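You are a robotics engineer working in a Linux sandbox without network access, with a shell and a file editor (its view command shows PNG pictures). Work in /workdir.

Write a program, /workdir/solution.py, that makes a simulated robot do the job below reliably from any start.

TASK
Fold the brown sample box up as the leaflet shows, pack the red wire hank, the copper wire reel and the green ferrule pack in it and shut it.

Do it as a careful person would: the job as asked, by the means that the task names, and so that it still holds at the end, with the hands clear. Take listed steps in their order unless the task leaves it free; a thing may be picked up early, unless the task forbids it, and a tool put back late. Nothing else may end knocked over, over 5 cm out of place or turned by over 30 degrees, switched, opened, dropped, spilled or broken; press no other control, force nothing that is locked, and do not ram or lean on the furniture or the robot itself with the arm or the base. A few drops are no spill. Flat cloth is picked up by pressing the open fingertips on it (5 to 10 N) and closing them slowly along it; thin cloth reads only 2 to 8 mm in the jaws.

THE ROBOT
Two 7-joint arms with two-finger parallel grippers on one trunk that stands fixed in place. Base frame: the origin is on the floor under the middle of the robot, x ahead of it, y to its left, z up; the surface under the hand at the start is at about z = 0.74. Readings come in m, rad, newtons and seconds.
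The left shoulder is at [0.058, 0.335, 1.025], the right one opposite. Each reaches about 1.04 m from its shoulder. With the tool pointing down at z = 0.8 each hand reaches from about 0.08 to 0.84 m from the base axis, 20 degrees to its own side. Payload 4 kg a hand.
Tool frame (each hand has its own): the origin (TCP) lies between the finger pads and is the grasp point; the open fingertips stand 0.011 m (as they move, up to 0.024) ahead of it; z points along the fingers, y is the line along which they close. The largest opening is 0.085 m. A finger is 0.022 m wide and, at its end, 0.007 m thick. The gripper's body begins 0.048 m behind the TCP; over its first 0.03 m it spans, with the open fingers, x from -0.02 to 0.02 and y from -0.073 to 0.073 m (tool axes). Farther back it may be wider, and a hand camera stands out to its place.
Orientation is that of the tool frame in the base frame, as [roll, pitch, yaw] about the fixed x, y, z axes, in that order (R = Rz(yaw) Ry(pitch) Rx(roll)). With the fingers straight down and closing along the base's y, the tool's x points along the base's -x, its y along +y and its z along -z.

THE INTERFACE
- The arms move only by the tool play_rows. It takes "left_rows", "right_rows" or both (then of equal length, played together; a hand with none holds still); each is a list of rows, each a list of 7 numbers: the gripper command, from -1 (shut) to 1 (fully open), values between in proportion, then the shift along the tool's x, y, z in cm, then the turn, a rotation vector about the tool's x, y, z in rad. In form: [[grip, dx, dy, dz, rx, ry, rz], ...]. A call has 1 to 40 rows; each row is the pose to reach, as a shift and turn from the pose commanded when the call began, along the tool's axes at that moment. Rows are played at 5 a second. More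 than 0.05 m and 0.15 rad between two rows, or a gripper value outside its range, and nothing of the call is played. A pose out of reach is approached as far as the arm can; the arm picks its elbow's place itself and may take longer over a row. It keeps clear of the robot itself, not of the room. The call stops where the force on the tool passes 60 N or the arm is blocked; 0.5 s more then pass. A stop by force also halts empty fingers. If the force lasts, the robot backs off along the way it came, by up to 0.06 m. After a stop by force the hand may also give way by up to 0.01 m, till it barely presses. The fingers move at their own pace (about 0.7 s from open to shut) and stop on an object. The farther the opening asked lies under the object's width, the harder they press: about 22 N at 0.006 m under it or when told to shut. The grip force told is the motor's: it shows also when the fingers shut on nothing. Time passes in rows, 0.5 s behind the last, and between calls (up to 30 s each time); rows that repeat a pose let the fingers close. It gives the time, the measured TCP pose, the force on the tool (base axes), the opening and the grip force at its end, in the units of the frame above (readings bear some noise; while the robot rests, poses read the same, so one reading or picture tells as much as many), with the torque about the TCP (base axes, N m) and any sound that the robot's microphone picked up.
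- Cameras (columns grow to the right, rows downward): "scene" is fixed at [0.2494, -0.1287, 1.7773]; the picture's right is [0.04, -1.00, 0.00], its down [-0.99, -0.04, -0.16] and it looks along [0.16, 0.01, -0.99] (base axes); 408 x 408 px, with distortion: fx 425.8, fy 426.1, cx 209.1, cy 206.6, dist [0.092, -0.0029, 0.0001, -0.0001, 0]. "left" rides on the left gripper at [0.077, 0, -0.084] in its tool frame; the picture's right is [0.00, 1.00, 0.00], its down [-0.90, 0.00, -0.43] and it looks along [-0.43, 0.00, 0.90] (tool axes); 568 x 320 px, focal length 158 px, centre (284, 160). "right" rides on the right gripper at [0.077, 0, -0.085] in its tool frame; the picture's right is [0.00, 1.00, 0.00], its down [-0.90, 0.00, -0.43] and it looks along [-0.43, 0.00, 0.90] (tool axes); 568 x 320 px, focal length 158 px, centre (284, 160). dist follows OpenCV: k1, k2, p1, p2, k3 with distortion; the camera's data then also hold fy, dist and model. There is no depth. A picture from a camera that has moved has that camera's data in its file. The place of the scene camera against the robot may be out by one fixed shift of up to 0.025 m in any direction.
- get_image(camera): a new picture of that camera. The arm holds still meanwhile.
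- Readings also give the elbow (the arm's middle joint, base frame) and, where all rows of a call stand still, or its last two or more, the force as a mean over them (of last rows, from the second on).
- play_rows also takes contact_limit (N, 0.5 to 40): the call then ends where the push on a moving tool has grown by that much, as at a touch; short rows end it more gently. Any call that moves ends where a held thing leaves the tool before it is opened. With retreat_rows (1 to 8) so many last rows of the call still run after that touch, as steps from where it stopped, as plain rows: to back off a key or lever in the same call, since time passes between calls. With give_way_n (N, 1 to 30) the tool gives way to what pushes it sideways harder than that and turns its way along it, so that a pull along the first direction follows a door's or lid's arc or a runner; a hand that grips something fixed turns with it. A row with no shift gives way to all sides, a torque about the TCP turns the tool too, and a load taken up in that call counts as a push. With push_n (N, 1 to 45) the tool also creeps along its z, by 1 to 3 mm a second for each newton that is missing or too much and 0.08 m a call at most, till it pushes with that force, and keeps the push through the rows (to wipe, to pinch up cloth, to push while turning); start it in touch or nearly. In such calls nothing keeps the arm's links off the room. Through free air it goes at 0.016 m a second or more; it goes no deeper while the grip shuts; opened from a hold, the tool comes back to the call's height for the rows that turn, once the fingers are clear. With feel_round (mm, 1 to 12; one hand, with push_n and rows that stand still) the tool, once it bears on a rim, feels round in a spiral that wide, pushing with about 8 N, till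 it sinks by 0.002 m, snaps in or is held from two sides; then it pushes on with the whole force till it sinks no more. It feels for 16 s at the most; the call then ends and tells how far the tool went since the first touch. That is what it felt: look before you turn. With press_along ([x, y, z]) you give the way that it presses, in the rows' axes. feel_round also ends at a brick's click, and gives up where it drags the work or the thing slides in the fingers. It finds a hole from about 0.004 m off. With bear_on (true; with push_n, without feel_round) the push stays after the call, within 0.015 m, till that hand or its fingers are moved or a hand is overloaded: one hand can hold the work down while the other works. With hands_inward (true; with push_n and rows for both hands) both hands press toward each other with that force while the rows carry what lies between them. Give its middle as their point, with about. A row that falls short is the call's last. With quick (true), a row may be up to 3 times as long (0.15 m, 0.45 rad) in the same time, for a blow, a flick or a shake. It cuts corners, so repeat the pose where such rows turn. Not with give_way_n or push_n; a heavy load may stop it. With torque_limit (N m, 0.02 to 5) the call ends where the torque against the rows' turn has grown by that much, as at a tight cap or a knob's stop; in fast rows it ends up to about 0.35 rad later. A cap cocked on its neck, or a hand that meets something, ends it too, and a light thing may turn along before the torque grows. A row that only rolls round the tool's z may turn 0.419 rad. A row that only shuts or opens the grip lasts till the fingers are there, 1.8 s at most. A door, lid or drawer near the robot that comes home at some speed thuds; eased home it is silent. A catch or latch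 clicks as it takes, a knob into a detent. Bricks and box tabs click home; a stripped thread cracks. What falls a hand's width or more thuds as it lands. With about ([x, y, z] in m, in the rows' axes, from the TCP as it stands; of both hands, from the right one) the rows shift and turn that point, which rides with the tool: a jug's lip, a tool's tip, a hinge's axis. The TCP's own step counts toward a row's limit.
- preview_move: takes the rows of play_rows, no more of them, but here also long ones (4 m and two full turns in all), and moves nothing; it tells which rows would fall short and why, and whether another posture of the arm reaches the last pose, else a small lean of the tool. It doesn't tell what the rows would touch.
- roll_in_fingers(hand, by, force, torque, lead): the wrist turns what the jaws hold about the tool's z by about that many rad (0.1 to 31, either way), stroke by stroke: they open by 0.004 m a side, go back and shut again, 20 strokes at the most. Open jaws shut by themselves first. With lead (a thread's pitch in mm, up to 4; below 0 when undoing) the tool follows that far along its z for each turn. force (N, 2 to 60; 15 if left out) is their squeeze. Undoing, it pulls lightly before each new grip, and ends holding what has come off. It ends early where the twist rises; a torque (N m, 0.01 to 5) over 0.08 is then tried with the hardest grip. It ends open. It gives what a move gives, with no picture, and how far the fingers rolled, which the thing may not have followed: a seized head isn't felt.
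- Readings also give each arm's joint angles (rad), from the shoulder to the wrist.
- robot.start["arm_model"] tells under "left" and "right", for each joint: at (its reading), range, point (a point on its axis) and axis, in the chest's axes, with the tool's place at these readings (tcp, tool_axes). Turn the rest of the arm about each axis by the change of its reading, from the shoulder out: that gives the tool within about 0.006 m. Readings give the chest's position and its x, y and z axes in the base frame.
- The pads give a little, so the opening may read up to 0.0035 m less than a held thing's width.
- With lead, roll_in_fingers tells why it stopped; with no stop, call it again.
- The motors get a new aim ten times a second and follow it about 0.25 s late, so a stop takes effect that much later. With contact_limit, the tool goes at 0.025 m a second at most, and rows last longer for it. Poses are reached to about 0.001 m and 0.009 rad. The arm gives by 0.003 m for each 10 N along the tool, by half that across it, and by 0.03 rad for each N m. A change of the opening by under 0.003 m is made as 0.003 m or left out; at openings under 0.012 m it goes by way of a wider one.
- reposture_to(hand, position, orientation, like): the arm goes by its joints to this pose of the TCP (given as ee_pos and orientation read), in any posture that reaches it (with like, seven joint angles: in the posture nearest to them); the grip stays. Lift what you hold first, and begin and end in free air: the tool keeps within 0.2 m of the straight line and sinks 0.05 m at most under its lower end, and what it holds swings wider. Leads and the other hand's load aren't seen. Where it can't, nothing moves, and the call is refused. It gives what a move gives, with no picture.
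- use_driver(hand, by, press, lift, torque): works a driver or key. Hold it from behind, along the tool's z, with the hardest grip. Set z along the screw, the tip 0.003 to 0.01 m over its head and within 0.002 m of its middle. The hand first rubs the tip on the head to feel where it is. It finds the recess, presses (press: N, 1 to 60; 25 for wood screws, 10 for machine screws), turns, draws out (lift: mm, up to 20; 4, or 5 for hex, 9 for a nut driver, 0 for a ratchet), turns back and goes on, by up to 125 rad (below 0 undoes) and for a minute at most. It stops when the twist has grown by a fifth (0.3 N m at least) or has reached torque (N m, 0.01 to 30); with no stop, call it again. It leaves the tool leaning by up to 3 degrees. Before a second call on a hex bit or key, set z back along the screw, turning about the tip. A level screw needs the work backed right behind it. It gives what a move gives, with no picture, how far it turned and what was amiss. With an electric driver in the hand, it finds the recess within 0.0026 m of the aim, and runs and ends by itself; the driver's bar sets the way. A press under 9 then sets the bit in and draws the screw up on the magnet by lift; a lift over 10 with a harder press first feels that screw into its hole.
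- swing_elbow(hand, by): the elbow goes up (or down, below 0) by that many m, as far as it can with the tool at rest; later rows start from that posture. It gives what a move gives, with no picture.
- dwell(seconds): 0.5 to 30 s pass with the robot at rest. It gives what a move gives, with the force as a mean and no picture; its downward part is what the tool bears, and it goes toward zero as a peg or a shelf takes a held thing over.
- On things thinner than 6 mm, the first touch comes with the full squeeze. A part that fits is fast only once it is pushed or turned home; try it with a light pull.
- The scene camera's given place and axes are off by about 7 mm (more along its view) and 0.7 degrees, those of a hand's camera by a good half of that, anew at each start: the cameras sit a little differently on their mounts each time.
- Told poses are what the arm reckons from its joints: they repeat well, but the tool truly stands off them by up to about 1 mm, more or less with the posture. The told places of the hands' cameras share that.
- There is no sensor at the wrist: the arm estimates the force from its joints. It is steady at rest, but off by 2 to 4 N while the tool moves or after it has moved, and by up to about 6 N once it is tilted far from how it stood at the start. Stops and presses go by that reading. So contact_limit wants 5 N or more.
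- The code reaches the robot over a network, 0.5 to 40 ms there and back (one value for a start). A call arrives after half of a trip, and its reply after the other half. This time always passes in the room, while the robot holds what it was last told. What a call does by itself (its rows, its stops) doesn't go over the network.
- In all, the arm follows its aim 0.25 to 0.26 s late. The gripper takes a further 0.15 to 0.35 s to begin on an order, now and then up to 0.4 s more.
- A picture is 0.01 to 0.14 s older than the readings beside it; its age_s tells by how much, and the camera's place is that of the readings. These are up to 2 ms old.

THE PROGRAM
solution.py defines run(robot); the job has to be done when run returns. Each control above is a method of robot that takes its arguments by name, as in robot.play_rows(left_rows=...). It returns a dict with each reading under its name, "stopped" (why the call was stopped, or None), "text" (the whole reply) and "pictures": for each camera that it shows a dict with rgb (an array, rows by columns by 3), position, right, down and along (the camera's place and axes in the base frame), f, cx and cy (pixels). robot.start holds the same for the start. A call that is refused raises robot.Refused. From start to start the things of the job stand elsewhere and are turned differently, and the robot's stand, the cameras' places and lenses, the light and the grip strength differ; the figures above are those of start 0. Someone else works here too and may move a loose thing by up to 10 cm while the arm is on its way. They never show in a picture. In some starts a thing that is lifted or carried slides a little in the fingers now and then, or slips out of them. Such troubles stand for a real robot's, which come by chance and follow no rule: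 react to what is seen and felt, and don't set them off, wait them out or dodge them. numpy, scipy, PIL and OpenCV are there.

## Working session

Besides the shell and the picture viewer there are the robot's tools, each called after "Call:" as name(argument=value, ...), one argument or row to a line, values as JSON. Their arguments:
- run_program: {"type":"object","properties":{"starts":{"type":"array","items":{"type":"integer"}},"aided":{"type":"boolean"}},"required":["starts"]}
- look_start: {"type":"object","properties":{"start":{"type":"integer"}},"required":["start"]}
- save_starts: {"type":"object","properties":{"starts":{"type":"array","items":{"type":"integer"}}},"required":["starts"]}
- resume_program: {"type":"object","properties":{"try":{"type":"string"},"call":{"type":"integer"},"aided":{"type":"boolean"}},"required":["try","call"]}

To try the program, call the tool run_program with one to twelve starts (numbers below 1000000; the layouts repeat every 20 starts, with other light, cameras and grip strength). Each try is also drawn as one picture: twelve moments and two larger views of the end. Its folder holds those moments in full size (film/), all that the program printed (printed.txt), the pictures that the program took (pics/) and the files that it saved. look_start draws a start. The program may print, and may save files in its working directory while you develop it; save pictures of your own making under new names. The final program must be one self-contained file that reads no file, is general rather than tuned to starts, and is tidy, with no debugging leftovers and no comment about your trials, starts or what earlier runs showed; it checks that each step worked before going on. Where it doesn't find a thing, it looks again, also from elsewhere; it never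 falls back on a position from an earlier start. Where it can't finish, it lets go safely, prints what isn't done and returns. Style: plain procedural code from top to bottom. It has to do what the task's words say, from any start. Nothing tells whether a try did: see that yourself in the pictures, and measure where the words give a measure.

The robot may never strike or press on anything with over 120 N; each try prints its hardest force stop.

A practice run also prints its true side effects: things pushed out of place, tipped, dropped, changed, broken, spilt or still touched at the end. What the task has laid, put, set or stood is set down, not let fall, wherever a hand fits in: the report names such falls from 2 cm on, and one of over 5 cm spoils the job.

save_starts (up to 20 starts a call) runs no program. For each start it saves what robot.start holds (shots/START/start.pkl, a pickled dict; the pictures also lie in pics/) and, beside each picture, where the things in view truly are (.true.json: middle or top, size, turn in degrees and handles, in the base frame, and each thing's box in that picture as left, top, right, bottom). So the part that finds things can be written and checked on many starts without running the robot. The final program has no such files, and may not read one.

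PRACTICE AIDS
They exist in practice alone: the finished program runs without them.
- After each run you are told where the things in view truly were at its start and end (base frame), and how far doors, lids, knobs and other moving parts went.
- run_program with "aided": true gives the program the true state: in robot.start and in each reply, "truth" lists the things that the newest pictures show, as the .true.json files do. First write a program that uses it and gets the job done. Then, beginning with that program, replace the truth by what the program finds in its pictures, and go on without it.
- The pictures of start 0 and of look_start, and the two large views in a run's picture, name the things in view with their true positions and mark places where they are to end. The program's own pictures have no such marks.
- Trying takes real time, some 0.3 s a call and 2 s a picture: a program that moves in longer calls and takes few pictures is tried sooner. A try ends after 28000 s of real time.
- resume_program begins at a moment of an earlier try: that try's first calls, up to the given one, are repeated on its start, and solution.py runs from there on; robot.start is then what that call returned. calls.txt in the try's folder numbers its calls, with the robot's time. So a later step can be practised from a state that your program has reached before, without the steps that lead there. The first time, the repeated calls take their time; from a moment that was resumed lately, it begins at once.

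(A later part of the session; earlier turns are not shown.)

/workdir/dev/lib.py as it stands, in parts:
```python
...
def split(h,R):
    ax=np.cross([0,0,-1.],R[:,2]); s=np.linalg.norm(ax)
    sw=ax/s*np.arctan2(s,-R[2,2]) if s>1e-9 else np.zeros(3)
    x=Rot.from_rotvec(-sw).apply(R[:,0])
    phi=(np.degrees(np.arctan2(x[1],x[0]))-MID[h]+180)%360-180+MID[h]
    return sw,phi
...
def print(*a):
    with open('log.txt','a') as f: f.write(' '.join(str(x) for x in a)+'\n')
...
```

Call:
run_program(
  starts=[0,5,7,14],
  aided=true,
)

```text
start 0: the program ran to its end; ended at 28 s after 14 calls; force stops 0; side effects: none; picture: runs/040_start0/film.png
truly, at the start (base frame, m): brown sample box middle [0.432, -0.197, 0.741], turned 142.0 degrees; red wire hank middle [0.586, 0.092, 0.749], turned -84.0 degrees; brown sample box inside top [0.431, -0.199, 0.743], turned 142.0 degrees; copper wire reel middle [0.373, 0.048, 0.75], turned -59.0 degrees; green ferrule pack middle [0.354, 0.144, 0.75], turned 111.0 degrees; brown sample box left back ear middle [0.448, -0.352, 0.741], turned to 0.0 degrees (shut 90.0, open 0.0); brown sample box left side middle [0.517, -0.264, 0.741], turned to -0.0 degrees (shut 90.0, open 0.0); brown sample box back wall middle [0.362, -0.286, 0.741], turned to -0.0 degrees (shut 90.0, open 0.0); brown sample box left lid wing middle [0.371, -0.434, 0.741], turned to 0.0 degrees (shut 90.0, open 0.0); brown sample box left front ear middle [0.587, -0.175, 0.741], turned to -0.0 degrees (shut 90.0, open 0.0); brown sample box lid middle [0.296, -0.372, 0.741], turned to 0.0 degrees (shut 90.0, open 0.0); brown sample box front wall middle [0.502, -0.108, 0.741], turned to -0.0 degrees (shut 90.0, open 0.0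); brown sample box right back ear middle [0.278, -0.219, 0.741], turned to 0.0 degrees (shut 90.0, open 0.0); brown sample box wall top middle [0.52, -0.085, 0.741], turned to -0.0 degrees (shut 90.0, open 0.0); brown sample box right front ear middle [0.417, -0.042, 0.741], turned to -0.0 degrees (shut 90.0, open 0.0); leaflet middle [0.77, -0.162, 0.873], turned -90.0 degrees
truly, at the end (base frame, m): brown sample box middle [0.432, -0.197, 0.741], turned 142.0 degrees; red wire hank middle [0.586, 0.092, 0.749], turned -84.0 degrees; brown sample box inside top [0.431, -0.199, 0.743], turned 142.0 degrees; copper wire reel middle [0.373, 0.048, 0.75], turned -59.0 degrees; green ferrule pack middle [0.354, 0.144, 0.75], turned 111.0 degrees; brown sample box lid middle [0.296, -0.372, 0.741], turned to 0.0 degrees (shut 90.0, open 0.0); brown sample box inner wall middle [0.539, -0.061, 0.741], turned to -0.0 degrees (shut 90.0, open 0.0); brown sample box wall top middle [0.52, -0.085, 0.741], turned to -0.0 degrees (shut 90.0, open 0.0); brown sample box front wall middle [0.502, -0.108, 0.741], turned to -0.0 degrees (shut 90.0, open 0.0); brown sample box lid flap middle [0.232, -0.453, 0.741], turned to 0.0 degrees (shut 90.0, open 0.0); brown sample box right lid wing middle [0.217, -0.314, 0.741], turned to 0.0 degrees (shut 90.0, open 0.0); brown sample box left lid wing middle [0.371, -0.434, 0.741], turned to 0.0 degrees (shut 90.0, open 0.0); brown sample box back wall middle [0.362, -0.286, 0.741], turned to -0.0 degrees (shut 90.0, open 0.0); brown sample box left front ear middle [0.587, -0.175, 0.741], turned to -0.0 degrees (shut 90.0, open 0.0); brown sample box right front ear middle [0.417, -0.042, 0.741], turned to -0.0 degrees (shut 90.0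, open 0.0); brown sample box right back ear middle [0.278, -0.219, 0.741], turned to 0.0 degrees (shut 90.0, open 0.0)
truly, parts that move: brown sample box left back ear turns from 90 (shut) to 0 (open) degrees: 0 at the start, 0 to 0 on the way, 0 at the end; brown sample box left side turns from 90 (shut) to 0 (open) degrees: -0 at the start, -0 to -0 on the way, -0 at the end; brown sample box back wall turns from 90 (shut) to 0 (open) degrees: -0 at the start, -0 to -0 on the way, -0 at the end; brown sample box left lid wing turns from 90 (shut) to 0 (open) degrees: 0 at the start, 0 to 0 on the way, 0 at the end; brown sample box left front ear turns from 90 (shut) to 0 (open) degrees: -0 at the start, -0 to -0 on the way, -0 at the end; brown sample box lid turns from 90 (shut) to 0 (open) degrees: 0 at the start, 0 to 0 on the way, 0 at the end; brown sample box front wall turns from 90 (shut) to 0 (open) degrees: -0 at the start, -0 to -0 on the way, -0 at the end; brown sample box right back ear turns from 90 (shut) to 0 (open) degrees: 0 at the start, 0 to 0 on the way, 0 at the end

start 5: the program ran to its end; ended at 28 s after 14 calls; force stops 0; side effects: none; picture: runs/040_start5/film.png
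truly, at the start (base frame, m): brown sample box middle [0.535, -0.186, 0.741], turned 149.0 degrees; red wire hank middle [0.616, 0.131, 0.749], turned -68.0 degrees; brown sample box inside top [0.535, -0.188, 0.743], turned 149.0 degrees; copper wire reel middle [0.328, 0.193, 0.75], turned 59.0 degrees; green ferrule pack middle [0.366, -0.049, 0.75], turned -63.0 degrees; brown sample box back wall middle [0.477, -0.283, 0.741], turned to -0.0 degrees (shut 90.0, open 0.0); brown sample box right back ear middle [0.385, -0.227, 0.741], turned to 0.0 degrees (shut 90.0, open 0.0); brown sample box left back ear middle [0.57, -0.338, 0.741], turned to 0.0 degrees (shut 90.0, open 0.0); brown sample box lid middle [0.422, -0.376, 0.741], turned to 0.0 degrees (shut 90.0, open 0.0); brown sample box right side middle [0.443, -0.131, 0.741], turned to -0.0 degrees (shut 90.0, open 0.0); brown sample box left side middle [0.628, -0.242, 0.741], turned to -0.0 degrees (shut 90.0, open 0.0); brown sample box right lid wing middle [0.336, -0.329, 0.741], turned to 0.0 degrees (shut 90.0, open 0.0); brown sample box left lid wing middle [0.504, -0.429, 0.741], turned to 0.0 degrees (shut 90.0, open 0.0); brown sample box front wall middle [0.594, -0.089, 0.741], turned to -0.0 degrees (shut 90.0, open 0.0); brown sample box right front ear middle [0.501, -0.034, 0.741], turned to -0.0 degrees (shut 90.0, open 0.0); brown sample box lid flap middle [0.369, -0.465, 0.741], turned to 0.0 degrees (shut 90.0, open 0.0)
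truly, at the end (base frame, m): brown sample box middle [0.535, -0.186, 0.741], turned 149.0 degrees; red wire hank middle [0.616, 0.131, 0.749], turned -68.0 degrees; brown sample box inside top [0.535, -0.188, 0.743], turned 149.0 degrees; copper wire reel middle [0.328, 0.193, 0.75], turned 59.0 degrees; green ferrule pack middle [0.366, -0.049, 0.75], turned -63.0 degrees; brown sample box inner wall middle [0.624, -0.038, 0.741], turned to -0.0 degrees (shut 90.0, open 0.0); brown sample box lid middle [0.422, -0.376, 0.741], turned to 0.0 degrees (shut 90.0, open 0.0); brown sample box wall top middle [0.609, -0.063, 0.741], turned to -0.0 degrees (shut 90.0, open 0.0); brown sample box front wall middle [0.594, -0.089, 0.741], turned to -0.0 degrees (shut 90.0, open 0.0); brown sample box lid flap middle [0.369, -0.465, 0.741], turned to 0.0 degrees (shut 90.0, open 0.0); brown sample box right lid wing middle [0.336, -0.329, 0.741], turned to 0.0 degrees (shut 90.0, open 0.0); brown sample box left lid wing middle [0.504, -0.429, 0.741], turned to 0.0 degrees (shut 90.0, open 0.0); brown sample box back wall middle [0.477, -0.283, 0.741], turned to -0.0 degrees (shut 90.0, open 0.0); brown sample box left front ear middle [0.686, -0.145, 0.741], turned to -0.0 degrees (shut 90.0, open 0.0); brown sample box right front ear middle [0.501, -0.034, 0.741], turned to -0.0 degrees (shut 90.0, open 0.0); leaflet middle [0.83, -0.115, 0.873], turned -81.0 degrees
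truly, parts that move: brown sample box back wall turns from 90 (shut) to 0 (open) degrees: -0 at the start, -0 to -0 on the way, -0 at the end; brown sample box right back ear turns from 90 (shut) to 0 (open) degrees: 0 at the start, 0 to 0 on the way, 0 at the end; brown sample box left back ear turns from 90 (shut) to 0 (open) degrees: 0 at the start, 0 to 0 on the way, 0 at the end; brown sample box lid turns from 90 (shut) to 0 (open) degrees: 0 at the start, 0 to 0 on the way, 0 at the end; brown sample box right side turns from 90 (shut) to 0 (open) degrees: -0 at the start, -0 to -0 on the way, -0 at the end; brown sample box left side turns from 90 (shut) to 0 (open) degrees: -0 at the start, -0 to -0 on the way, -0 at the end; brown sample box right lid wing turns from 90 (shut) to 0 (open) degrees: 0 at the start, 0 to 0 on the way, 0 at the end; brown sample box left lid wing turns from 90 (shut) to 0 (open) degrees: 0 at the start, 0 to 0 on the way, 0 at the end

start 7: the program ran to its end; ended at 28 s after 14 calls; force stops 0; side effects: none; picture: runs/040_start7/film.png
truly, at the start (base frame, m): brown sample box middle [0.479, -0.018, 0.741], turned 171.0 degrees; red wire hank middle [0.74, 0.173, 0.749], turned 18.0 degrees; brown sample box inside top [0.478, -0.02, 0.743], turned 171.0 degrees; copper wire reel middle [0.456, 0.356, 0.75], turned -61.0 degrees; green ferrule pack middle [0.437, 0.241, 0.75], turned 76.0 degrees; brown sample box back wall middle [0.462, -0.13, 0.741], turned to -0.0 degrees (shut 90.0, open 0.0); brown sample box right side middle [0.372, -0.002, 0.741], turned to -0.0 degrees (shut 90.0, open 0.0); brown sample box right back ear middle [0.355, -0.113, 0.741], turned to 0.0 degrees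 (shut 90.0, open 0.0); brown sample box left side middle [0.586, -0.034, 0.741], turned to -0.0 degrees (shut 90.0, open 0.0); brown sample box front wall middle [0.496, 0.094, 0.741], turned to -0.0 degrees (shut 90.0, open 0.0); brown sample box left back ear middle [0.569, -0.146, 0.741], turned to 0.0 degrees (shut 90.0, open 0.0); brown sample box right front ear middle [0.389, 0.109, 0.741], turned to -0.0 degrees (shut 90.0, open 0.0); brown sample box wall top middle [0.5, 0.123, 0.741], turned to -0.0 degrees (shut 90.0, open 0.0); brown sample box left front ear middle [0.602, 0.077, 0.741], turned to -0.0 degrees (shut 90.0, open 0.0); brown sample box lid middle [0.446, -0.237, 0.741], turned to 0.0 degrees (shut 90.0, open 0.0); brown sample box inner wall middle [0.504, 0.153, 0.741], turned to -0.0 degrees (shut 90.0, open 0.0)
truly, at the end (base frame, m): brown sample box middle [0.479, -0.018, 0.741], turned 171.0 degrees; red wire hank middle [0.74, 0.173, 0.749], turned 18.0 degrees; brown sample box inside top [0.478, -0.02, 0.743], turned 171.0 degrees; copper wire reel middle [0.456, 0.356, 0.75], turned -61.0 degrees; green ferrule pack middle [0.437, 0.241, 0.75], turned 76.0 degrees; brown sample box inner wall middle [0.504, 0.153, 0.741], turned to -0.0 degrees (shut 90.0, open 0.0); brown sample box lid middle [0.446, -0.237, 0.741], turned to 0.0 degrees (shut 90.0, open 0.0); brown sample box wall top middle [0.5, 0.123, 0.741], turned to -0.0 degrees (shut 90.0, open 0.0); brown sample box front wall middle [0.496, 0.094, 0.741], turned to -0.0 degrees (shut 90.0, open 0.0); brown sample box lid flap middle [0.43, -0.339, 0.741], turned to 0.0 degrees (shut 90.0, open 0.0); brown sample box right lid wing middle [0.349, -0.226, 0.741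], turned to 0.0 degrees (shut 90.0, open 0.0); brown sample box left lid wing middle [0.542, -0.255, 0.741], turned to 0.0 degrees (shut 90.0, open 0.0); brown sample box back wall middle [0.462, -0.13, 0.741], turned to -0.0 degrees (shut 90.0, open 0.0); brown sample box left front ear middle [0.602, 0.077, 0.741], turned to -0.0 degrees (shut 90.0, open 0.0); brown sample box right front ear middle [0.389, 0.109, 0.741], turned to -0.0 degrees (shut 90.0, open 0.0); brown sample box right back ear middle [0.355, -0.113, 0.741], turned to 0.0 degrees (shut 90.0, open 0.0)
truly, parts that move: brown sample box back wall turns from 90 (shut) to 0 (open) degrees: -0 at the start, -0 to -0 on the way, -0 at the end; brown sample box right side turns from 90 (shut) to 0 (open) degrees: -0 at the start, -0 to -0 on the way, -0 at the end; brown sample box right back ear turns from 90 (shut) to 0 (open) degrees: 0 at the start, 0 to 0 on the way, 0 at the end; brown sample box left side turns from 90 (shut) to 0 (open) degrees: -0 at the start, -0 to -0 on the way, -0 at the end; brown sample box front wall turns from 90 (shut) to 0 (open) degrees: -0 at the start, -0 to -0 on the way, -0 at the end; brown sample box left back ear turns from 90 (shut) to 0 (open) degrees: 0 at the start, 0 to 0 on the way, 0 at the end; brown sample box right front ear turns from 90 (shut) to 0 (open) degrees: -0 at the start, -0 to -0 on the way, -0 at the end; brown sample box wall top turns from 90 (shut) to 0 (open) degrees: -0 at the start, -0 to -0 on the way, -0 at the end

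start 14: the program ran to its end; ended at 28 s after 14 calls; force stops 0; side effects: none; picture: runs/040_start14/film.png
truly, at the start (base frame, m): brown sample box middle [0.335, -0.176, 0.741], turned -167.0 degrees; red wire hank middle [0.447, 0.138, 0.749], turned -151.0 degrees; brown sample box inside top [0.335, -0.178, 0.743], turned -167.0 degrees; copper wire reel middle [0.295, 0.139, 0.75], turned -45.0 degrees; green ferrule pack middle [0.566, 0.162, 0.75], turned -160.0 degrees; leaflet middle [0.71, -0.23, 0.873], turned -88.0 degrees; brown sample box left back ear middle [0.466, -0.261, 0.741], turned to 0.0 degrees (shut 90.0, open 0.0); brown sample box left side middle [0.44, -0.151, 0.741], turned to -0.0 degrees (shut 90.0, open 0.0); brown sample box back wall middle [0.361, -0.286, 0.741], turned to -0.0 degrees (shut 90.0, open 0.0); brown sample box left lid wing middle [0.482, -0.372, 0.741], turned to 0.0 degrees (shut 90.0, open 0.0); brown sample box left front ear middle [0.414, -0.042, 0.741], turned to -0.0 degrees (shut 90.0, open 0.0); brown sample box lid middle [0.386, -0.391, 0.741], turned to 0.0 degrees (shut 90.0, open 0.0); brown sample box inner wall middle [0.295, -0.008, 0.741], turned to -0.0 degrees (shut 90.0, open 0.0); brown sample box front wall middle [0.309, -0.066, 0.741], turned to -0.0 degrees (shut 90.0, open 0.0); brown sample box wall top middle [0.302, -0.037, 0.741], turned to -0.0 degrees (shut 90.0, open 0.0); brown sample box right back ear middle [0.256, -0.31, 0.741], turned to 0.0 degrees (shut 90.0, open 0.0)
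truly, at the end (base frame, m): brown sample box middle [0.335, -0.176, 0.741], turned -167.0 degrees; red wire hank middle [0.447, 0.138, 0.749], turned -151.0 degrees; brown sample box inside top [0.335, -0.178, 0.743], turned -167.0 degrees; copper wire reel middle [0.295, 0.139, 0.75], turned -45.0 degrees; green ferrule pack middle [0.566, 0.162, 0.75], turned -160.0 degrees; brown sample box inner wall middle [0.295, -0.008, 0.741], turned to -0.0 degrees (shut 90.0, open 0.0); brown sample box lid middle [0.386, -0.391, 0.741], turned to 0.0 degrees (shut 90.0, open 0.0); brown sample box wall top middle [0.302, -0.037, 0.741], turned to -0.0 degrees (shut 90.0, open 0.0); brown sample box front wall middle [0.309, -0.066, 0.741], turned to -0.0 degrees (shut 90.0, open 0.0); brown sample box lid flap middle [0.409, -0.492, 0.741], turned to 0.0 degrees (shut 90.0, open 0.0); brown sample box left lid wing middle [0.482, -0.372, 0.741], turned to 0.0 degrees (shut 90.0, open 0.0); brown sample box right lid wing middle [0.292, -0.417, 0.741], turned to 0.0 degrees (shut 90.0, open 0.0); brown sample box back wall middle [0.361, -0.286, 0.741], turned to -0.0 degrees (shut 90.0, open 0.0); brown sample box right front ear middle [0.204, -0.091, 0.741], turned to -0.0 degrees (shut 90.0, open 0.0); brown sample box left front ear middle [0.414, -0.042, 0.741], turned to -0.0 degrees (shut 90.0, open 0.0); brown sample box left back ear middle [0.466, -0.261, 0.741], turned to 0.0 degrees (shut 90.0, open 0.0)
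truly, parts that move: brown sample box left back ear turns from 90 (shut) to 0 (open) degrees: 0 at the start, 0 to 0 on the way, 0 at the end; brown sample box left side turns from 90 (shut) to 0 (open) degrees: -0 at the start, -0 to -0 on the way, -0 at the end; brown sample box back wall turns from 90 (shut) to 0 (open) degrees: -0 at the start, -0 to -0 on the way, -0 at the end; brown sample box left lid wing turns from 90 (shut) to 0 (open) degrees: 0 at the start, 0 to 0 on the way, 0 at the end; brown sample box left front ear turns from 90 (shut) to 0 (open) degrees: -0 at the start, -0 to -0 on the way, -0 at the end; brown sample box lid turns from 90 (shut) to 0 (open) degrees: 0 at the start, 0 to 0 on the way, 0 at the end; brown sample box inner wall turns from 90 (shut) to 0 (open) degrees: -0 at the start, -0 to -0 on the way, -0 at the end; brown sample box front wall turns from 90 (shut) to 0 (open) degrees: -0 at the start, -0 to -0 on the way, -0 at the end
```

```bash
cd /workdir; cat > pv <<'E'
#!/usr/bin/env python3
import sys,glob,cv2,numpy as np,os
a=sys.argv[1:]
d=sorted(glob.glob('/workdir/runs/*'))[-1]
if a and a[0].startswith('r='):
    k=a.pop(0)[2:]; d=glob.glob('/workdir/runs/'+(k.replace('_','_start') if '_' in k else k+'*'))[0]
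sc=1.0
if a and a[0].startswith('s='): sc=float(a.pop(0)[2:])
fs=sorted(f for f in glob.glob(d+'/pics/*.png') if not os.path.basename(f).startswith('000'))
if a:
    sel=[]
    for x in a:
        if ':' in x: i,j=x.split(':'); sel+=fs[int(i) if i else None:int(j) if j else None]
        else: sel.append(fs[int(x)])
    fs=sel
ims=[]
for f in fs:
    im=cv2.imread(f); s=320/im.shape[0]*sc; im=cv2.resize(im,None,fx=s,fy=s,interpolation=cv2.INTER_CUBIC)
    cv2.putText(im,os.path.basename(f)[:-4],(3,14),0,0.5,(0,255,255),1); ims.append(im)
W=1720; rows=[[]]
for im in ims:
    if rows[-1] and sum(i.shape[1] for i in rows[-1])+im.shape[1]>W: rows.append([])
    rows[-1].append(im)
rows=[np.hstack([i[:int(320*sc)] for i in r]) for r in rows]; w=max(r.shape[1] for r in rows)
cv2.imwrite('/workdir/v.png',np.vstack([np.pad(r,((0,0),(0,w-r.shape[1]),(0,0))) for r in rows])); print(d,[os.path.basename(f) for f in fs])
E
./pv r=040_5; cat runs/040*/log.txt
```

```text
/workdir/runs/040_start5 ['006_left.png', '007_right.png', '009_left.png', '010_right.png', '013_left.png', '014_right.png', '016_left.png', '017_right.png']
left [0.316, 0.204, -0.035, 1.681, 0.009, 1.26, -0.349] None
right [0.148, 0.162, -0.014, 1.737, 0.002, 1.246, -0.162] None
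box [ 431.1 -198.6] 141.77 6
   q l [-0.3  0.2 -1.   0.9 -0.1  1.3 -1.7] [0.9 0.9 0.1 1.7 0.5 1.4 2.4]
   q r [-0.7 -0.  -1.1  1.5 -0.   0.8 -2.2] [0.2 0.6 0.3 2.3 0.5 1.4 2.7]
===== end t 28.4
left [0.333, 0.202, -0.009, 1.686, 0.0, 1.255, -0.34] None
right [0.145, 0.161, -0.017, 1.737, 0.002, 1.244, -0.166] None
box [ 335.3 -177.7] -166.57 5
   q l [-0.   0.2 -0.6  1.4 -0.1  1.  -2.7] [1.2 0.6 0.2 1.8 0.3 1.4 2.6]
   q r [-0.3  0.1 -1.   1.4 -0.   0.8 -1.2] [0.2 0.5 0.2 2.2 0.4 1.5 2.5]
===== end t 27.7
left [0.37, 0.201, 0.033, 1.684, -0.009, 1.258, -0.33] None
right [0.166, 0.164, 0.005, 1.731, 0.002, 1.251, -0.157] None
box [ 534.4 -187.5] 149.01 6
   q l [ 0.2  0.2 -0.4  0.4 -0.2  1.3 -1.7] [0.8 1.1 0.2 1.7 0.3 1.7 2.5]
   q r [-0.5  0.2 -0.9  1.5 -0.2  0.9 -1.9] [0.3 0.5 0.4 2.  0.4 1.4 2.6]
===== end t 28.2
left [0.3, 0.201, -0.049, 1.686, 0.005, 1.253, -0.351] None
right [0.202, 0.159, 0.051, 1.738, -0.009, 1.243, -0.15] None
box [478.6 -20. ] 171.35 4
   q l [-0.7  0.2 -0.9  1.4 -0.1  1.  -1.9] [0.7 0.6 0.3 1.7 0.3 1.4 2.9]
   q r [-0.1  0.2 -0.4  1.4 -0.1  0.9 -1.9] [0.6 0.5 0.3 1.8 0.2 1.4 2.4]
===== end t 28.3
```

View /workdir/v.png

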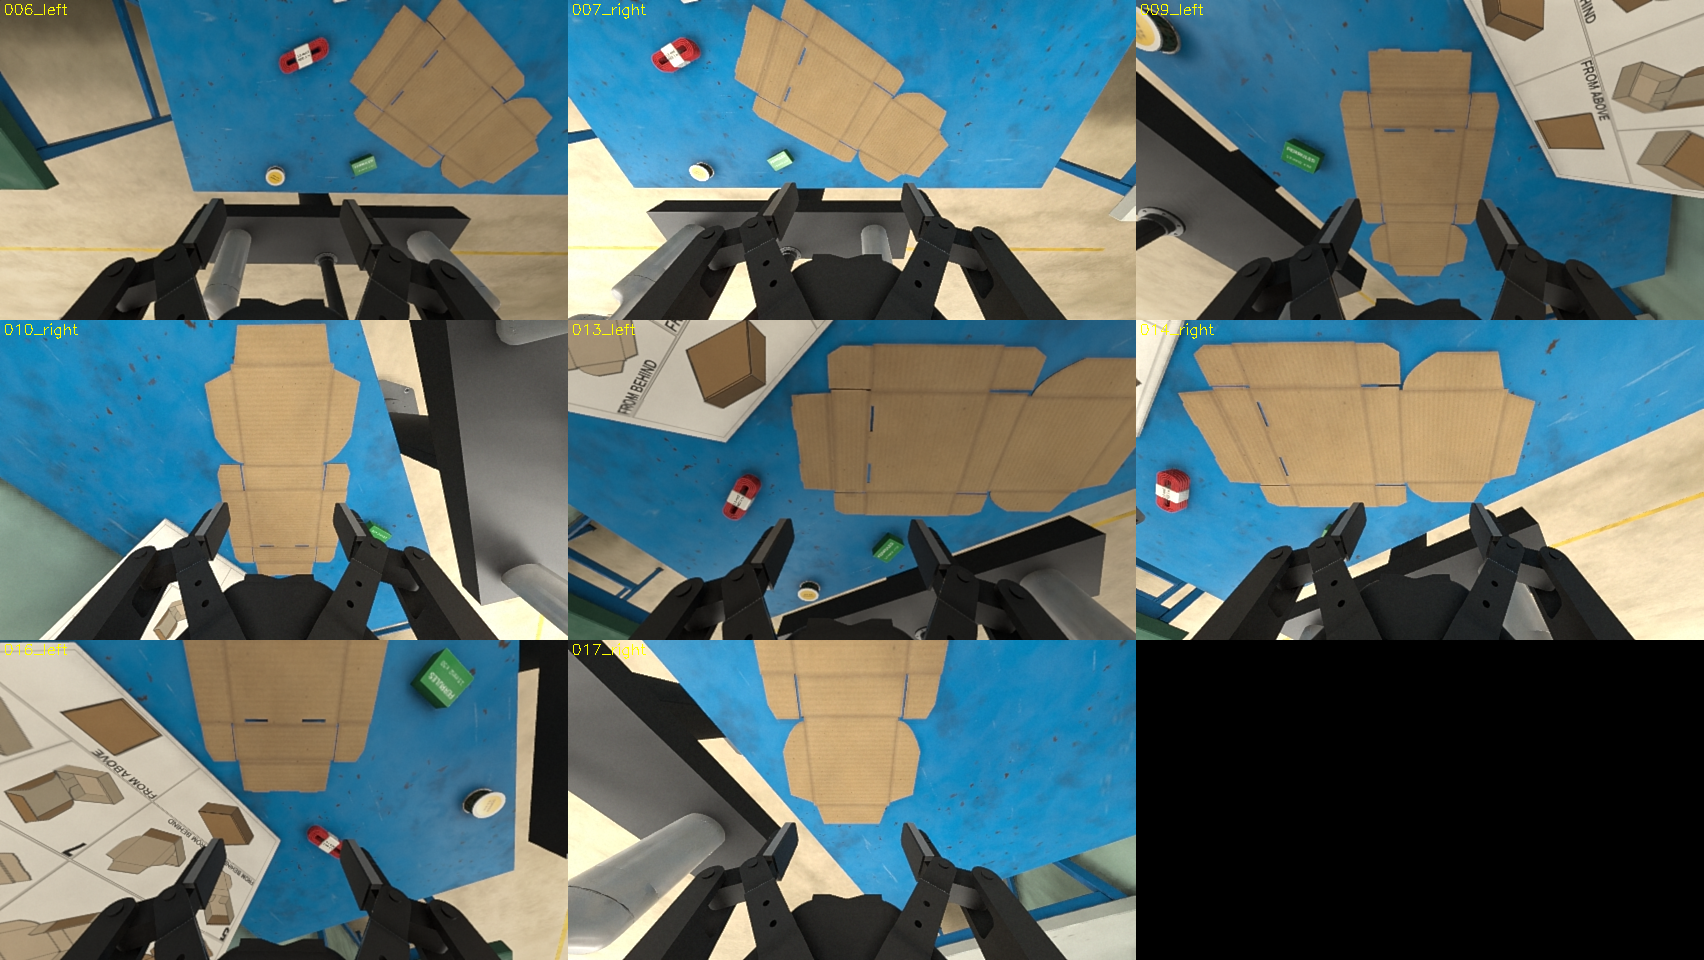

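```bash
cd /workdir; cat > t1.py <<'E'
import pickle,numpy as np,cv2
from scipy.spatial.transform import Rotation as Rot
np.set_printoptions(suppress=True,precision=2,linewidth=200)
for s in range(20):
    d=pickle.load(open(f'shots/{s}/start.pkl','rb')); o=''
    for h in ('left','right'):
        c=d['pictures'][h]; R=Rot.from_euler('xyz',d[h+'_orientation']).as_matrix()
        o+=f" {(R.T@(np.array(c['position'])-d[h+'_ee_pos'])*1000).round()} {R.T@c['along']} {R.T@c['right']} f{c['f']:.0f} {c['rgb'].shape[:2]} {'D' if 'dist' in c else ''}"
    print(s,o)
print(c.keys())
def project(c,P):
    d=P/1000-c['position']; z=d@c['along']; x=d@c['right']/z; y=d@c['down']/z
    return c['cx']+c['f']*x, c['cy']+c.get('fy',c['f'])*y
D=pickle.load(open('runs/040_start5/data.pkl','rb'))
V,U=np.meshgrid(np.arange(-215,360,1/3),np.arange(-145,145,1/3))
P=np.dstack([U,V,U*0+3])@D['B'].T+D['o']
c=D['pics'][5]; u,v=project(c,P)
im=cv2.remap(c['rgb'],u.astype('f4'),v.astype('f4'),cv2.INTER_CUBIC)[...,::-1].copy()
for g in range(-200,360,20): cv2.line(im,((g+215)*3,0),((g+215)*3,900),(255,255,255) if g%100==0 else (90,90,90),1)
for g in range(-140,145,20): cv2.line(im,(0,(g+145)*3),(1800,(g+145)*3),(255,255,255) if g%100==0 else (90,90,90),1)
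cv2.imwrite('v.png',im)
E
python3 t1.py
```

```text
0  [ 77.  -1. -85.] [-0.43  0.    0.9 ] [-0.  1. -0.] f158 (320, 568)  [ 76.  -0. -83.] [-0.43 -0.    0.9 ] [-0.  1. -0.] f158 (320, 568) 
1  [ 77.  -0. -85.] [-0.43  0.    0.9 ] [-0.  1.  0.] f158 (320, 568)  [ 77.   0. -83.] [-0.43 -0.    0.9 ] [-0.  1.  0.] f158 (320, 568) 
2  [ 77.   0. -85.] [-0.43 -0.    0.9 ] [-0.  1.  0.] f158 (320, 568)  [ 77.   0. -84.] [-0.43 -0.    0.9 ] [-0.  1.  0.] f158 (320, 568) 
3  [ 77.  -0. -85.] [-0.43  0.    0.9 ] [-0.  1. -0.] f158 (320, 568)  [ 76.  -0. -83.] [-0.43  0.    0.9 ] [ 0.  1. -0.] f158 (320, 568) 
4  [ 76.   0. -85.] [-0.43  0.    0.9 ] [-0.  1. -0.] f158 (320, 568)  [ 77.   0. -83.] [-0.43 -0.    0.9 ] [-0.  1. -0.] f158 (320, 568) 
5  [ 77.  -0. -86.] [-0.43  0.    0.9 ] [ 0.  1. -0.] f158 (320, 568)  [ 76.   0. -83.] [-0.43 -0.    0.9 ] [0. 1. 0.] f158 (320, 568) 
6  [ 77.   0. -85.] [-0.43 -0.    0.9 ] [-0.  1.  0.] f158 (320, 568)  [ 77.   0. -83.] [-0.43 -0.    0.9 ] [-0.  1.  0.] f158 (320, 568) 
7  [ 77.  -0. -85.] [-0.43 -0.    0.9 ] [-0.  1.  0.] f158 (320, 568)  [ 77.  -0. -83.] [-0.43 -0.    0.9 ] [-0.  1.  0.] f158 (320, 568) 
8  [ 77.   0. -85.] [-0.43  0.    0.9 ] [-0.  1. -0.] f158 (320, 568)  [ 77.   0. -83.] [-0.43 -0.    0.9 ] [-0.  1.  0.] f158 (320, 568) 
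9  [ 76.   0. -85.] [-0.43  0.    0.9 ] [0. 1. 0.] f158 (320, 568)  [ 77.   0. -83.] [-0.43  0.    0.9 ] [0. 1. 0.] f158 (320, 568) 
10  [ 77.   0. -85.] [-0.43  0.    0.9 ] [0. 1. 0.] f158 (320, 568)  [ 77.   0. -83.] [-0.43 -0.    0.9 ] [0. 1. 0.] f158 (320, 568) 
11  [ 76.   0. -86.] [-0.43  0.    0.9 ] [0. 1. 0.] f158 (320, 568)  [ 77.   1. -83.] [-0.43 -0.    0.9 ] [0. 1. 0.] f158 (320, 568) 
12  [ 77.  -0. -85.] [-0.43 -0.    0.9 ] [-0.  1.  0.] f158 (320, 568)  [ 76.  -0. -84.] [-0.43 -0.    0.9 ] [-0.  1.  0.] f158 (320, 568) 
13  [ 77.  -0. -85.] [-0.43  0.    0.9 ] [ 0.  1. -0.] f158 (320, 568)  [ 76.  -0. -84.] [-0.43 -0.    0.9 ] [-0.  1.  0.] f158 (320, 568) 
14  [ 77.  -0. -85.] [-0.43  0.    0.9 ] [ 0.  1. -0.] f158 (320, 568)  [ 77.   0. -84.] [-0.43  0.    0.9 ] [-0.  1. -0.] f158 (320, 568) 
15  [ 77.  -0. -85.] [-0.43 -0.    0.9 ] [-0.  1.  0.] f158 (320, 568)  [ 77.   0. -83.] [-0.43 -0.    0.9 ] [-0.  1.  0.] f158 (320, 568) 
16  [ 77.  -0. -85.] [-0.43 -0.    0.9 ] [0. 1. 0.] f158 (320, 568)  [ 77.   0. -83.] [-0.43 -0.    0.9 ] [-0.  1. -0.] f158 (320, 568) 
17  [ 77.  -0. -85.] [-0.43 -0.    0.9 ] [0. 1. 0.] f158 (320, 568)  [ 76.  -0. -84.] [-0.43 -0.    0.9 ] [0. 1. 0.] f158 (320, 568) 
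18  [ 77.   0. -85.] [-0.43 -0.    0.9 ] [-0.  1.  0.] f158 (320, 568)  [ 77.  -0. -83.] [-0.43 -0.    0.9 ] [-0.  1.  0.] f158 (320, 568) 
19  [ 77.   1. -85.] [-0.43 -0.    0.9 ] [-0.  1.  0.] f158 (320, 568)  [ 77.   0. -83.] [-0.43 -0.    0.9 ] [-0.  1.  0.] f158 (320, 568) 
dict_keys(['position', 'right', 'down', 'along', 'f', 'cx', 'cy', 'age_s', 'rgb'])
```

View /workdir/v.png

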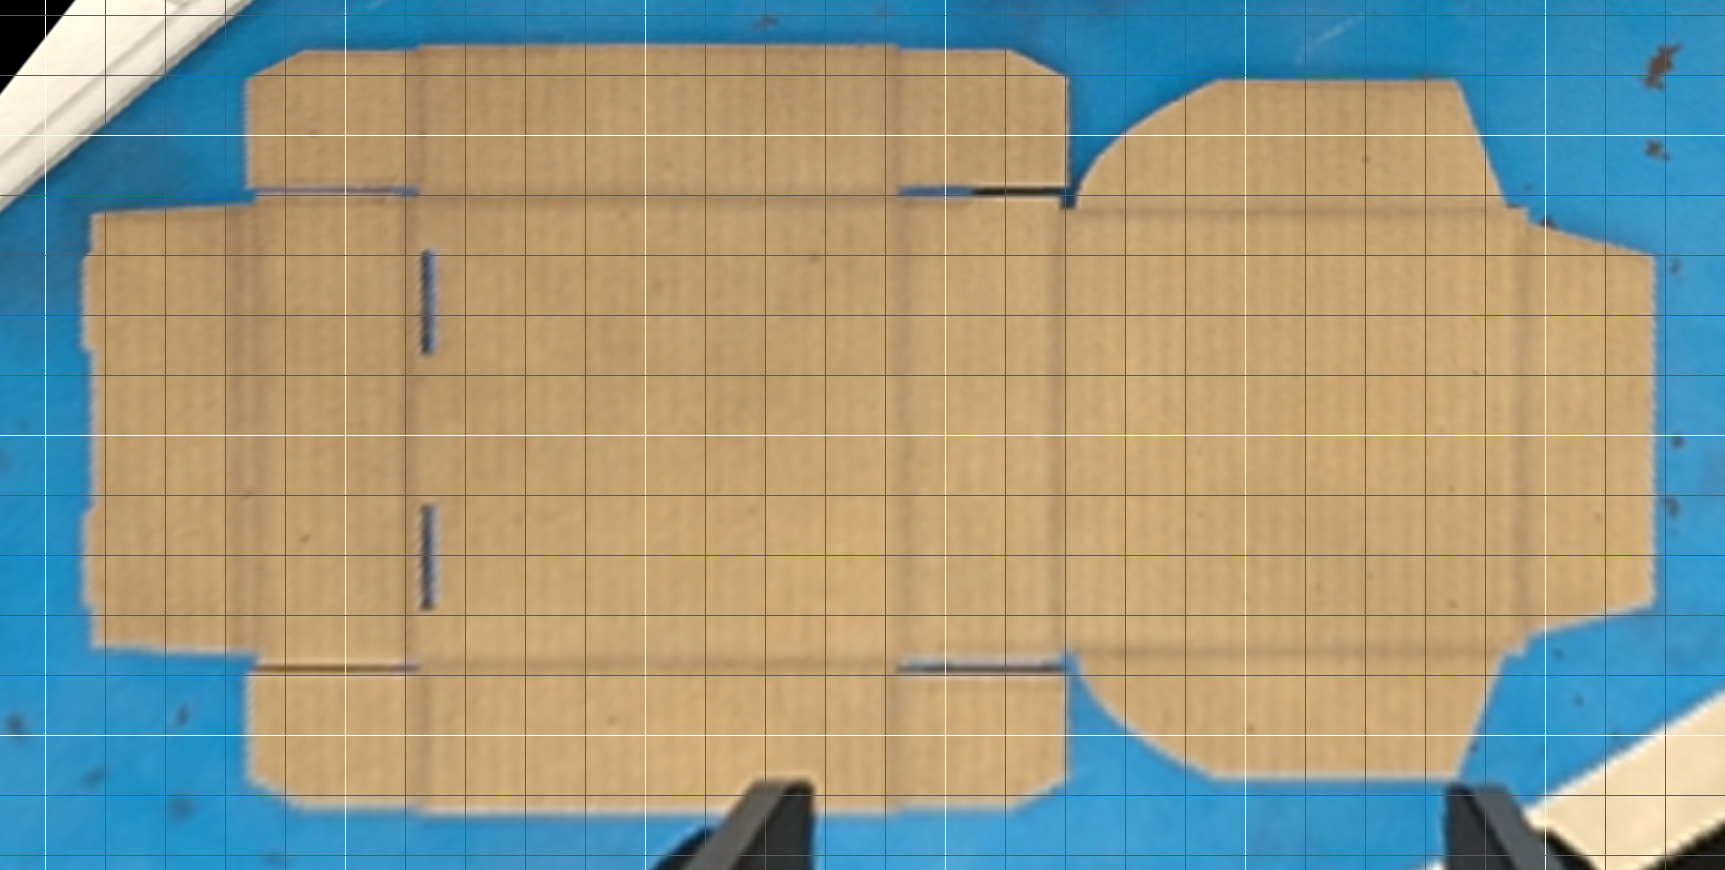

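```bash
cd /workdir; cat > dev/vis.py <<'E'
import numpy as np, cv2
from scipy.optimize import least_squares
from scipy.spatial.transform import Rotation as Rot
rad=np.radians
TABLE=740.
def about(axis, deg):
    axis=np.array(axis,float); return Rot.from_rotvec(axis/np.linalg.norm(axis)*rad(deg)).as_matrix()
def both_sides(half): return half+[(-u,v) for u,v in half[::-1]]
def panels():
    P={'base':(None,(0,0),(0,1),both_sides([(81.5,-88.2),(81.5,84.9)])),
       'front':('base',(0,-88.2),(0,-1),both_sides([(83,-141.4),(83,-88.2)])),
       'top':('front',(0,-141.4),(0,-1),both_sides([(79.5,-148.1),(79.5,-141.4)])),
       'inner':('top',(0,-148.1),(0,-1),both_sides([(26,-199.3),(28,-202.5),(58,-202.5),(60,-199.3),(75.5,-199.3),(78,-148.1)])),
       'back':('base',(0,84.9),(0,1),both_sides([(81.5,84.9),(81.5,137.8)])),
       'lid':('back',(0,137.8),(0,1),both_sides([(77,137.8),(77,301.1)])),
       'flap':('lid',(0,301.1),(0,1),both_sides([(72,301.1),(60,346.1)]))}
    for s in (1,-1):
        m=lambda pts:[(s*u,v) for u,v in pts]
        P['side',s]=('base',(s*81.5,0),(s,0),m([(81.5,-84.9),(134.7,-84.9),(134.7,81.5),(81.5,81.5)]))
        for e,v0 in ((-1,-84.9),(1,81.5)):
            P['ear',s,e]=(('side',s),(0,v0),(0,e),m([(84.2,v0),(133.2,v0),(133.2,v0+e*38.6),(123.2,v0+e*58.6),(84.2,v0+e*58.6)]))
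        P['wing',s]=('lid',(s*77,0),(s,0),m([(77,143.5),(86,146),(95,151.5),(104,160.5),(113,174),(122,192),(122,276),(77,293.5)]))
    return P
PANELS=panels()
def placings(angles):
    out={}
    for k,(parent,at,n,_) in PANELS.items():
        if parent is None: out[k]=(np.eye(3),np.zeros(3)); continue
        R0,t0=out[parent]; R=about((n[1],-n[0],0),angles.get(k,0)); a=np.array([*at,1.5])
        out[k]=(R0@R,t0+R0@(a-R@a))
    return out
def rim_points(step=5):
    """points along the outlines of both faces of every panel, with the outline's direction"""
    key,P,T=[],[],[]
    for i,(_,_,_,poly) in enumerate(PANELS.values()):
        for a,b in zip(poly,poly[1:]+poly[:1]):
            a,b=np.array(a,float),np.array(b,float); n=int(np.linalg.norm(b-a)/step)
            for t in (np.arange(n)+.5)/max(n,1):
                for z in (0,3): key.append(i); P.append([*(a+(b-a)*t),z]); T.append([*((b-a)/np.linalg.norm(b-a)),0])
    return np.array(key),np.array(P),np.array(T)
RIM=rim_points()
def to_world(box,key,P):
    pl=list(placings(box['angles']).values()); R=np.array([p[0] for p in pl])[key]; t=np.array([p[1] for p in pl])[key]
    return (np.einsum('nij,nj->ni',R,P)+t)@about((0,0,1),box['yaw']).T+[box['x'],box['y'],TABLE]
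def camera(pic,fix):
    A=np.array([pic['right'],pic['down'],pic['along']]).T
    return np.array(pic['position'])*1000+A@fix[:3], A@Rot.from_rotvec(rad(fix[3:6])).as_matrix(), pic['f']*(1+fix[6]/100)
def project(pic,fix,P):
    p,A,f=camera(pic,fix); d=(P-p)@A; z=np.maximum(d[...,2:],10)
    return d[...,:2]/z*f+[pic['cx']+fix[7],pic['cy']+fix[8]]
def warmth(rgb):
    f=rgb.astype('f4'); return (f[...,0]-f[...,2])/(f[...,0]+f[...,2]+20)
def sample(img,uv):
    uv=uv.astype('f4'); return cv2.remap(img,uv[...,0],uv[...,1],cv2.INTER_LINEAR,borderValue=0)
def silhouette(pic,fix,box,k=3):
    h,w=pic['rgb'].shape[:2]; m=np.zeros((h*k,w*k),np.uint8)
    for i,(_,_,_,poly) in enumerate(PANELS.values()):
        n=len(poly); P=np.array([[*q,z] for z in (0,3) for q in poly],float)
        uv=np.round(((project(pic,fix,to_world(box,np.full(2*n,i),P))+.5)*k-.5).clip(-9000,9000)).astype('i4')
        for q in [uv[:n],uv[n:]]+[uv[[j,(j+1)%n,(j+1)%n+n,j+n]] for j in range(n)]: cv2.fillPoly(m,[q],255)
    return m,k
def outline_matches(pic,fix,box,reach):
    key,P,T=RIM; uv=project(pic,fix,to_world(box,key,P)); t=project(pic,fix,to_world(box,key,P+T))-uv
    n=t[:,::-1]*[1,-1]/(np.linalg.norm(t,axis=1)[:,None]+1e-9)
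    m,k=silhouette(pic,fix,box); h,w=pic['rgb'].shape[:2]
    inside=lambda d: sample(m,((uv+n*d+.5)*k-.5)[None])[0]>127
    a,b=inside(0.6),inside(-0.6); n[a]*=-1
    keep=(a!=b)&~inside(3)&(uv>3).all(1)&(uv<[w-4,h-4]).all(1)&(np.linalg.norm(t,axis=1)>0.1)
    key,P,uv,n=key[keep],P[keep],uv[keep],n[keep]
    if not len(key): return key,P,uv,n,np.zeros(0,bool),np.zeros(0,bool)
    s=np.arange(-reach-2,reach+2.1,0.5); line=uv[:,None]+n[:,None]*s[:,None]
    c=sample(pic['warm'],line); d=sample(pic['diff'],line)
    edge=(d[:,4:-5]>0)&(d[:,5:-4]<=0)&(c[:,:-9]>0.1)&(c[:,9:]<-0.25)
    j=np.argmin(np.where(edge,abs(s[4:-5]),99),1)+4; i=np.arange(len(j)); ok=edge.any(1)
    off=s[j]+0.5*d[i,j]/np.maximum(d[i,j]-d[i,j+1],1e-6)
    mid=len(s)//2; wrong=~ok&((c[:,mid-5]<-0.25)&(c[:,mid+5]<-0.25))
    return key,P,uv+n*off[:,None],n,ok,wrong
def prep(pic):
    pic['warm']=warmth(pic['rgb']); f=pic['rgb'].astype('f4'); pic['diff']=f[...,0]-f[...,2]; return pic
E
cat > t2.py <<'E'
import pickle,sys; sys.path.insert(0,'dev')
from vis import *
np.set_printoptions(suppress=True,precision=2,linewidth=200)
for st in (0,5,7,14):
    D=pickle.load(open(f'runs/040_start{st}/data.pkl','rb')); pics=[prep(c) for c in D['pics']]
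    t=np.array([D['o'][0],D['o'][1],np.degrees(np.arctan2(D['B'][1,0],D['B'][0,0]))])
    x=np.r_[t,np.zeros(18),0]
    un=lambda x:(dict(x=x[0],y=x[1],yaw=x[2],angles={}),{'left':x[3:12],'right':x[12:21]})
    for reach in (16,10,6,3,2,2):
        b,F=un(x); M=[outline_matches(c,F[c['hand']],b,reach) for c in pics]
        def res(x,sep=False):
            b,F=un(x); r=[((project(c,F[c['hand']],to_world(b,k[ok],P[ok]))-uv[ok])*n[ok]).sum(1)-x[21] for c,(k,P,uv,n,ok,_) in zip(pics,M)]
            return r if sep else np.concatenate(r+[x[3:21]*0.05])
        x=least_squares(res,x,loss='soft_l1',f_scale=max(0.4,reach/6)).x
    print(st,x[:3]-t,'bias',x[21].round(2),[c['f'] for c in pics[:2]]); print('  L',x[3:12],'\n  R',x[12:21]); print('  ',[f'{r.std():.2f}/{len(r)}/{len(m[0])}' for r,m in zip(res(x,True),M)])
    if st==5:
        b,F=un(x); V,U=np.meshgrid(np.arange(-215,360,1/3),np.arange(-145,145,1/3))
        P=np.dstack([U,V,U*0+3])@about((0,0,1),b['yaw']).T+[b['x'],b['y'],740]
        c=pics[5]; uv=project(c,F['right'],P).astype('f4'); im=cv2.remap(c['rgb'],uv[...,0],uv[...,1],cv2.INTER_CUBIC)[...,::-1].copy()
        for _,_,_,poly in PANELS.values(): cv2.polylines(im,[np.round((np.array(poly)[:,::-1]+[215,145])*3).astype('i4')],True,(0,0,255),1)
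        cv2.imwrite('v.png',im)
E
time python3 t2.py
```

```text
0 [ 0.31 -0.77  0.07] bias 0.25 [158.4, 158.4]
  L [-1.36  2.26 -4.09  0.43 -0.3  -0.55 -1.4   0.35 -1.83] 
  R [-1.68  2.3   2.41  0.3  -0.2   0.22  0.2  -0.52 -0.05]
   ['0.26/334/409', '0.35/376/437', '0.46/256/371', '0.28/236/313', '0.48/255/317', '0.45/285/346', '0.42/155/157', '0.36/148/204']
5 [ 0.04 -0.37  0.1 ] bias -0.02 [158.4, 158.4]
  L [ 1.22 -7.13  2.64  0.54  0.11 -0.39 -0.07  0.23 -1.45] 
  R [  1.98   2.19 -12.61  -0.11   0.09  -0.09   0.02   0.1   -1.08]
   ['0.29/407/408', '0.29/442/453', '0.46/327/356', '0.41/279/344', '0.55/304/307', '0.41/346/359', '0.59/147/148', '0.39/202/207']
7 [-0.02 -0.85  0.08] bias 0.19 [158.4, 158.4]
  L [ 3.91 -4.96 -0.85 -0.67 -0.05  0.51  0.33 -0.98 -1.  ] 
  R [-4.09 -1.12 -6.9   0.28  0.61  0.18 -0.52 -0.33 -1.53]
   ['0.33/306/469', '0.25/338/481', '0.39/219/348', '0.39/218/349', '0.58/190/308', '0.41/245/358', '0.44/120/146', '0.30/122/209']
14 [ 0.3  -0.53 -0.03] bias -0.03 [158.4, 158.4]
  L [ 0.44  1.41  2.97 -0.51  0.54 -0.1   0.41 -0.48 -0.02] 
  R [ 2.28 -0.03 -5.74  0.09  0.2  -0.17 -0.13  0.   -1.04]
   ['0.29/320/390', '0.26/341/429', '0.35/266/353', '0.34/243/345', '0.55/253/312', '0.42/273/345', '0.52/111/153', '0.32/203/210']
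real	0m15.297s
user	0m22.967s
sys	0m0.423s
```

View /workdir/v.png

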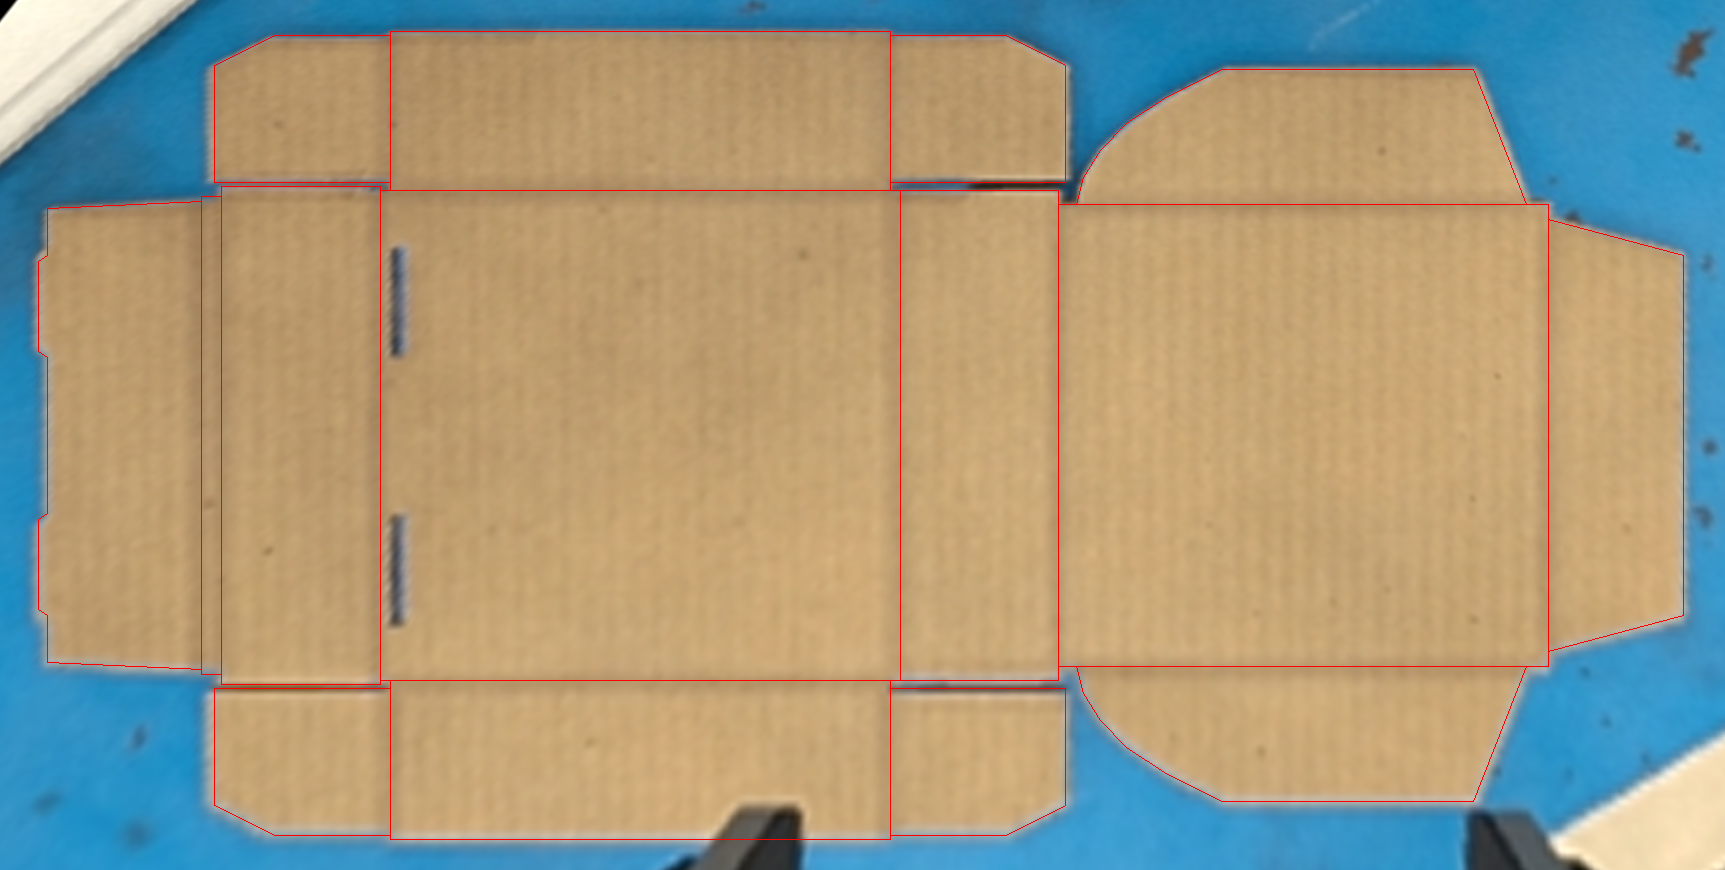

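```bash
cd /workdir; cat > t3.py <<'E'
import pickle,sys,json; sys.path.insert(0,'dev')
from vis import *
rows=[]
for nm in ('copper wire reel','red wire hank','green ferrule pack'):
    ims=[]
    for s in range(20):
        d=pickle.load(open(f'shots/{s}/start.pkl','rb')); c=d['pictures']['left']
        T={t['name']:t for k in ('scene','left','right') for t in json.load(open(f'shots/{s}/pics/000_{k}.true.json'))['things']}
        p=np.array(T[nm]['centre'])*1000; g=np.arange(-64,64,0.75); V,U=np.meshgrid(-g,-g)
        uv=project(c,np.zeros(9),np.dstack([U+p[0],V+p[1],U*0+758])).astype('f4')
        ims.append(cv2.remap(c['rgb'],uv[...,0],uv[...,1],cv2.INTER_CUBIC)[...,::-1])
    rows+=[np.hstack(ims[:10]),np.hstack(ims[10:])]
cv2.imwrite('v.png',np.vstack(rows))
print(T['copper wire reel'],T['red wire hank'],T['green ferrule pack'],sep='\n')
E
python3 t3.py
```

```text
{'name': 'copper wire reel', 'centre': [0.572, 0.396, 0.75], 'size': [0.052, 0.052, 0.02], 'yaw': 82.0, 'tilt': 0, 'foot_top_z': [0.74, 0.76], 'box': [410, 187, 436, 207]}
{'name': 'red wire hank', 'centre': [0.537, 0.301, 0.749], 'size': [0.103, 0.039, 0.018], 'yaw': 172.0, 'tilt': 0, 'foot_top_z': [0.74, 0.758], 'box': [378, 168, 407, 204]}
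{'name': 'green ferrule pack', 'centre': [0.39, 0.302, 0.75], 'size': [0.06, 0.04, 0.02], 'yaw': -33.0, 'tilt': 0, 'foot_top_z': [0.74, 0.76], 'box': [393, 115, 432, 148]}
```

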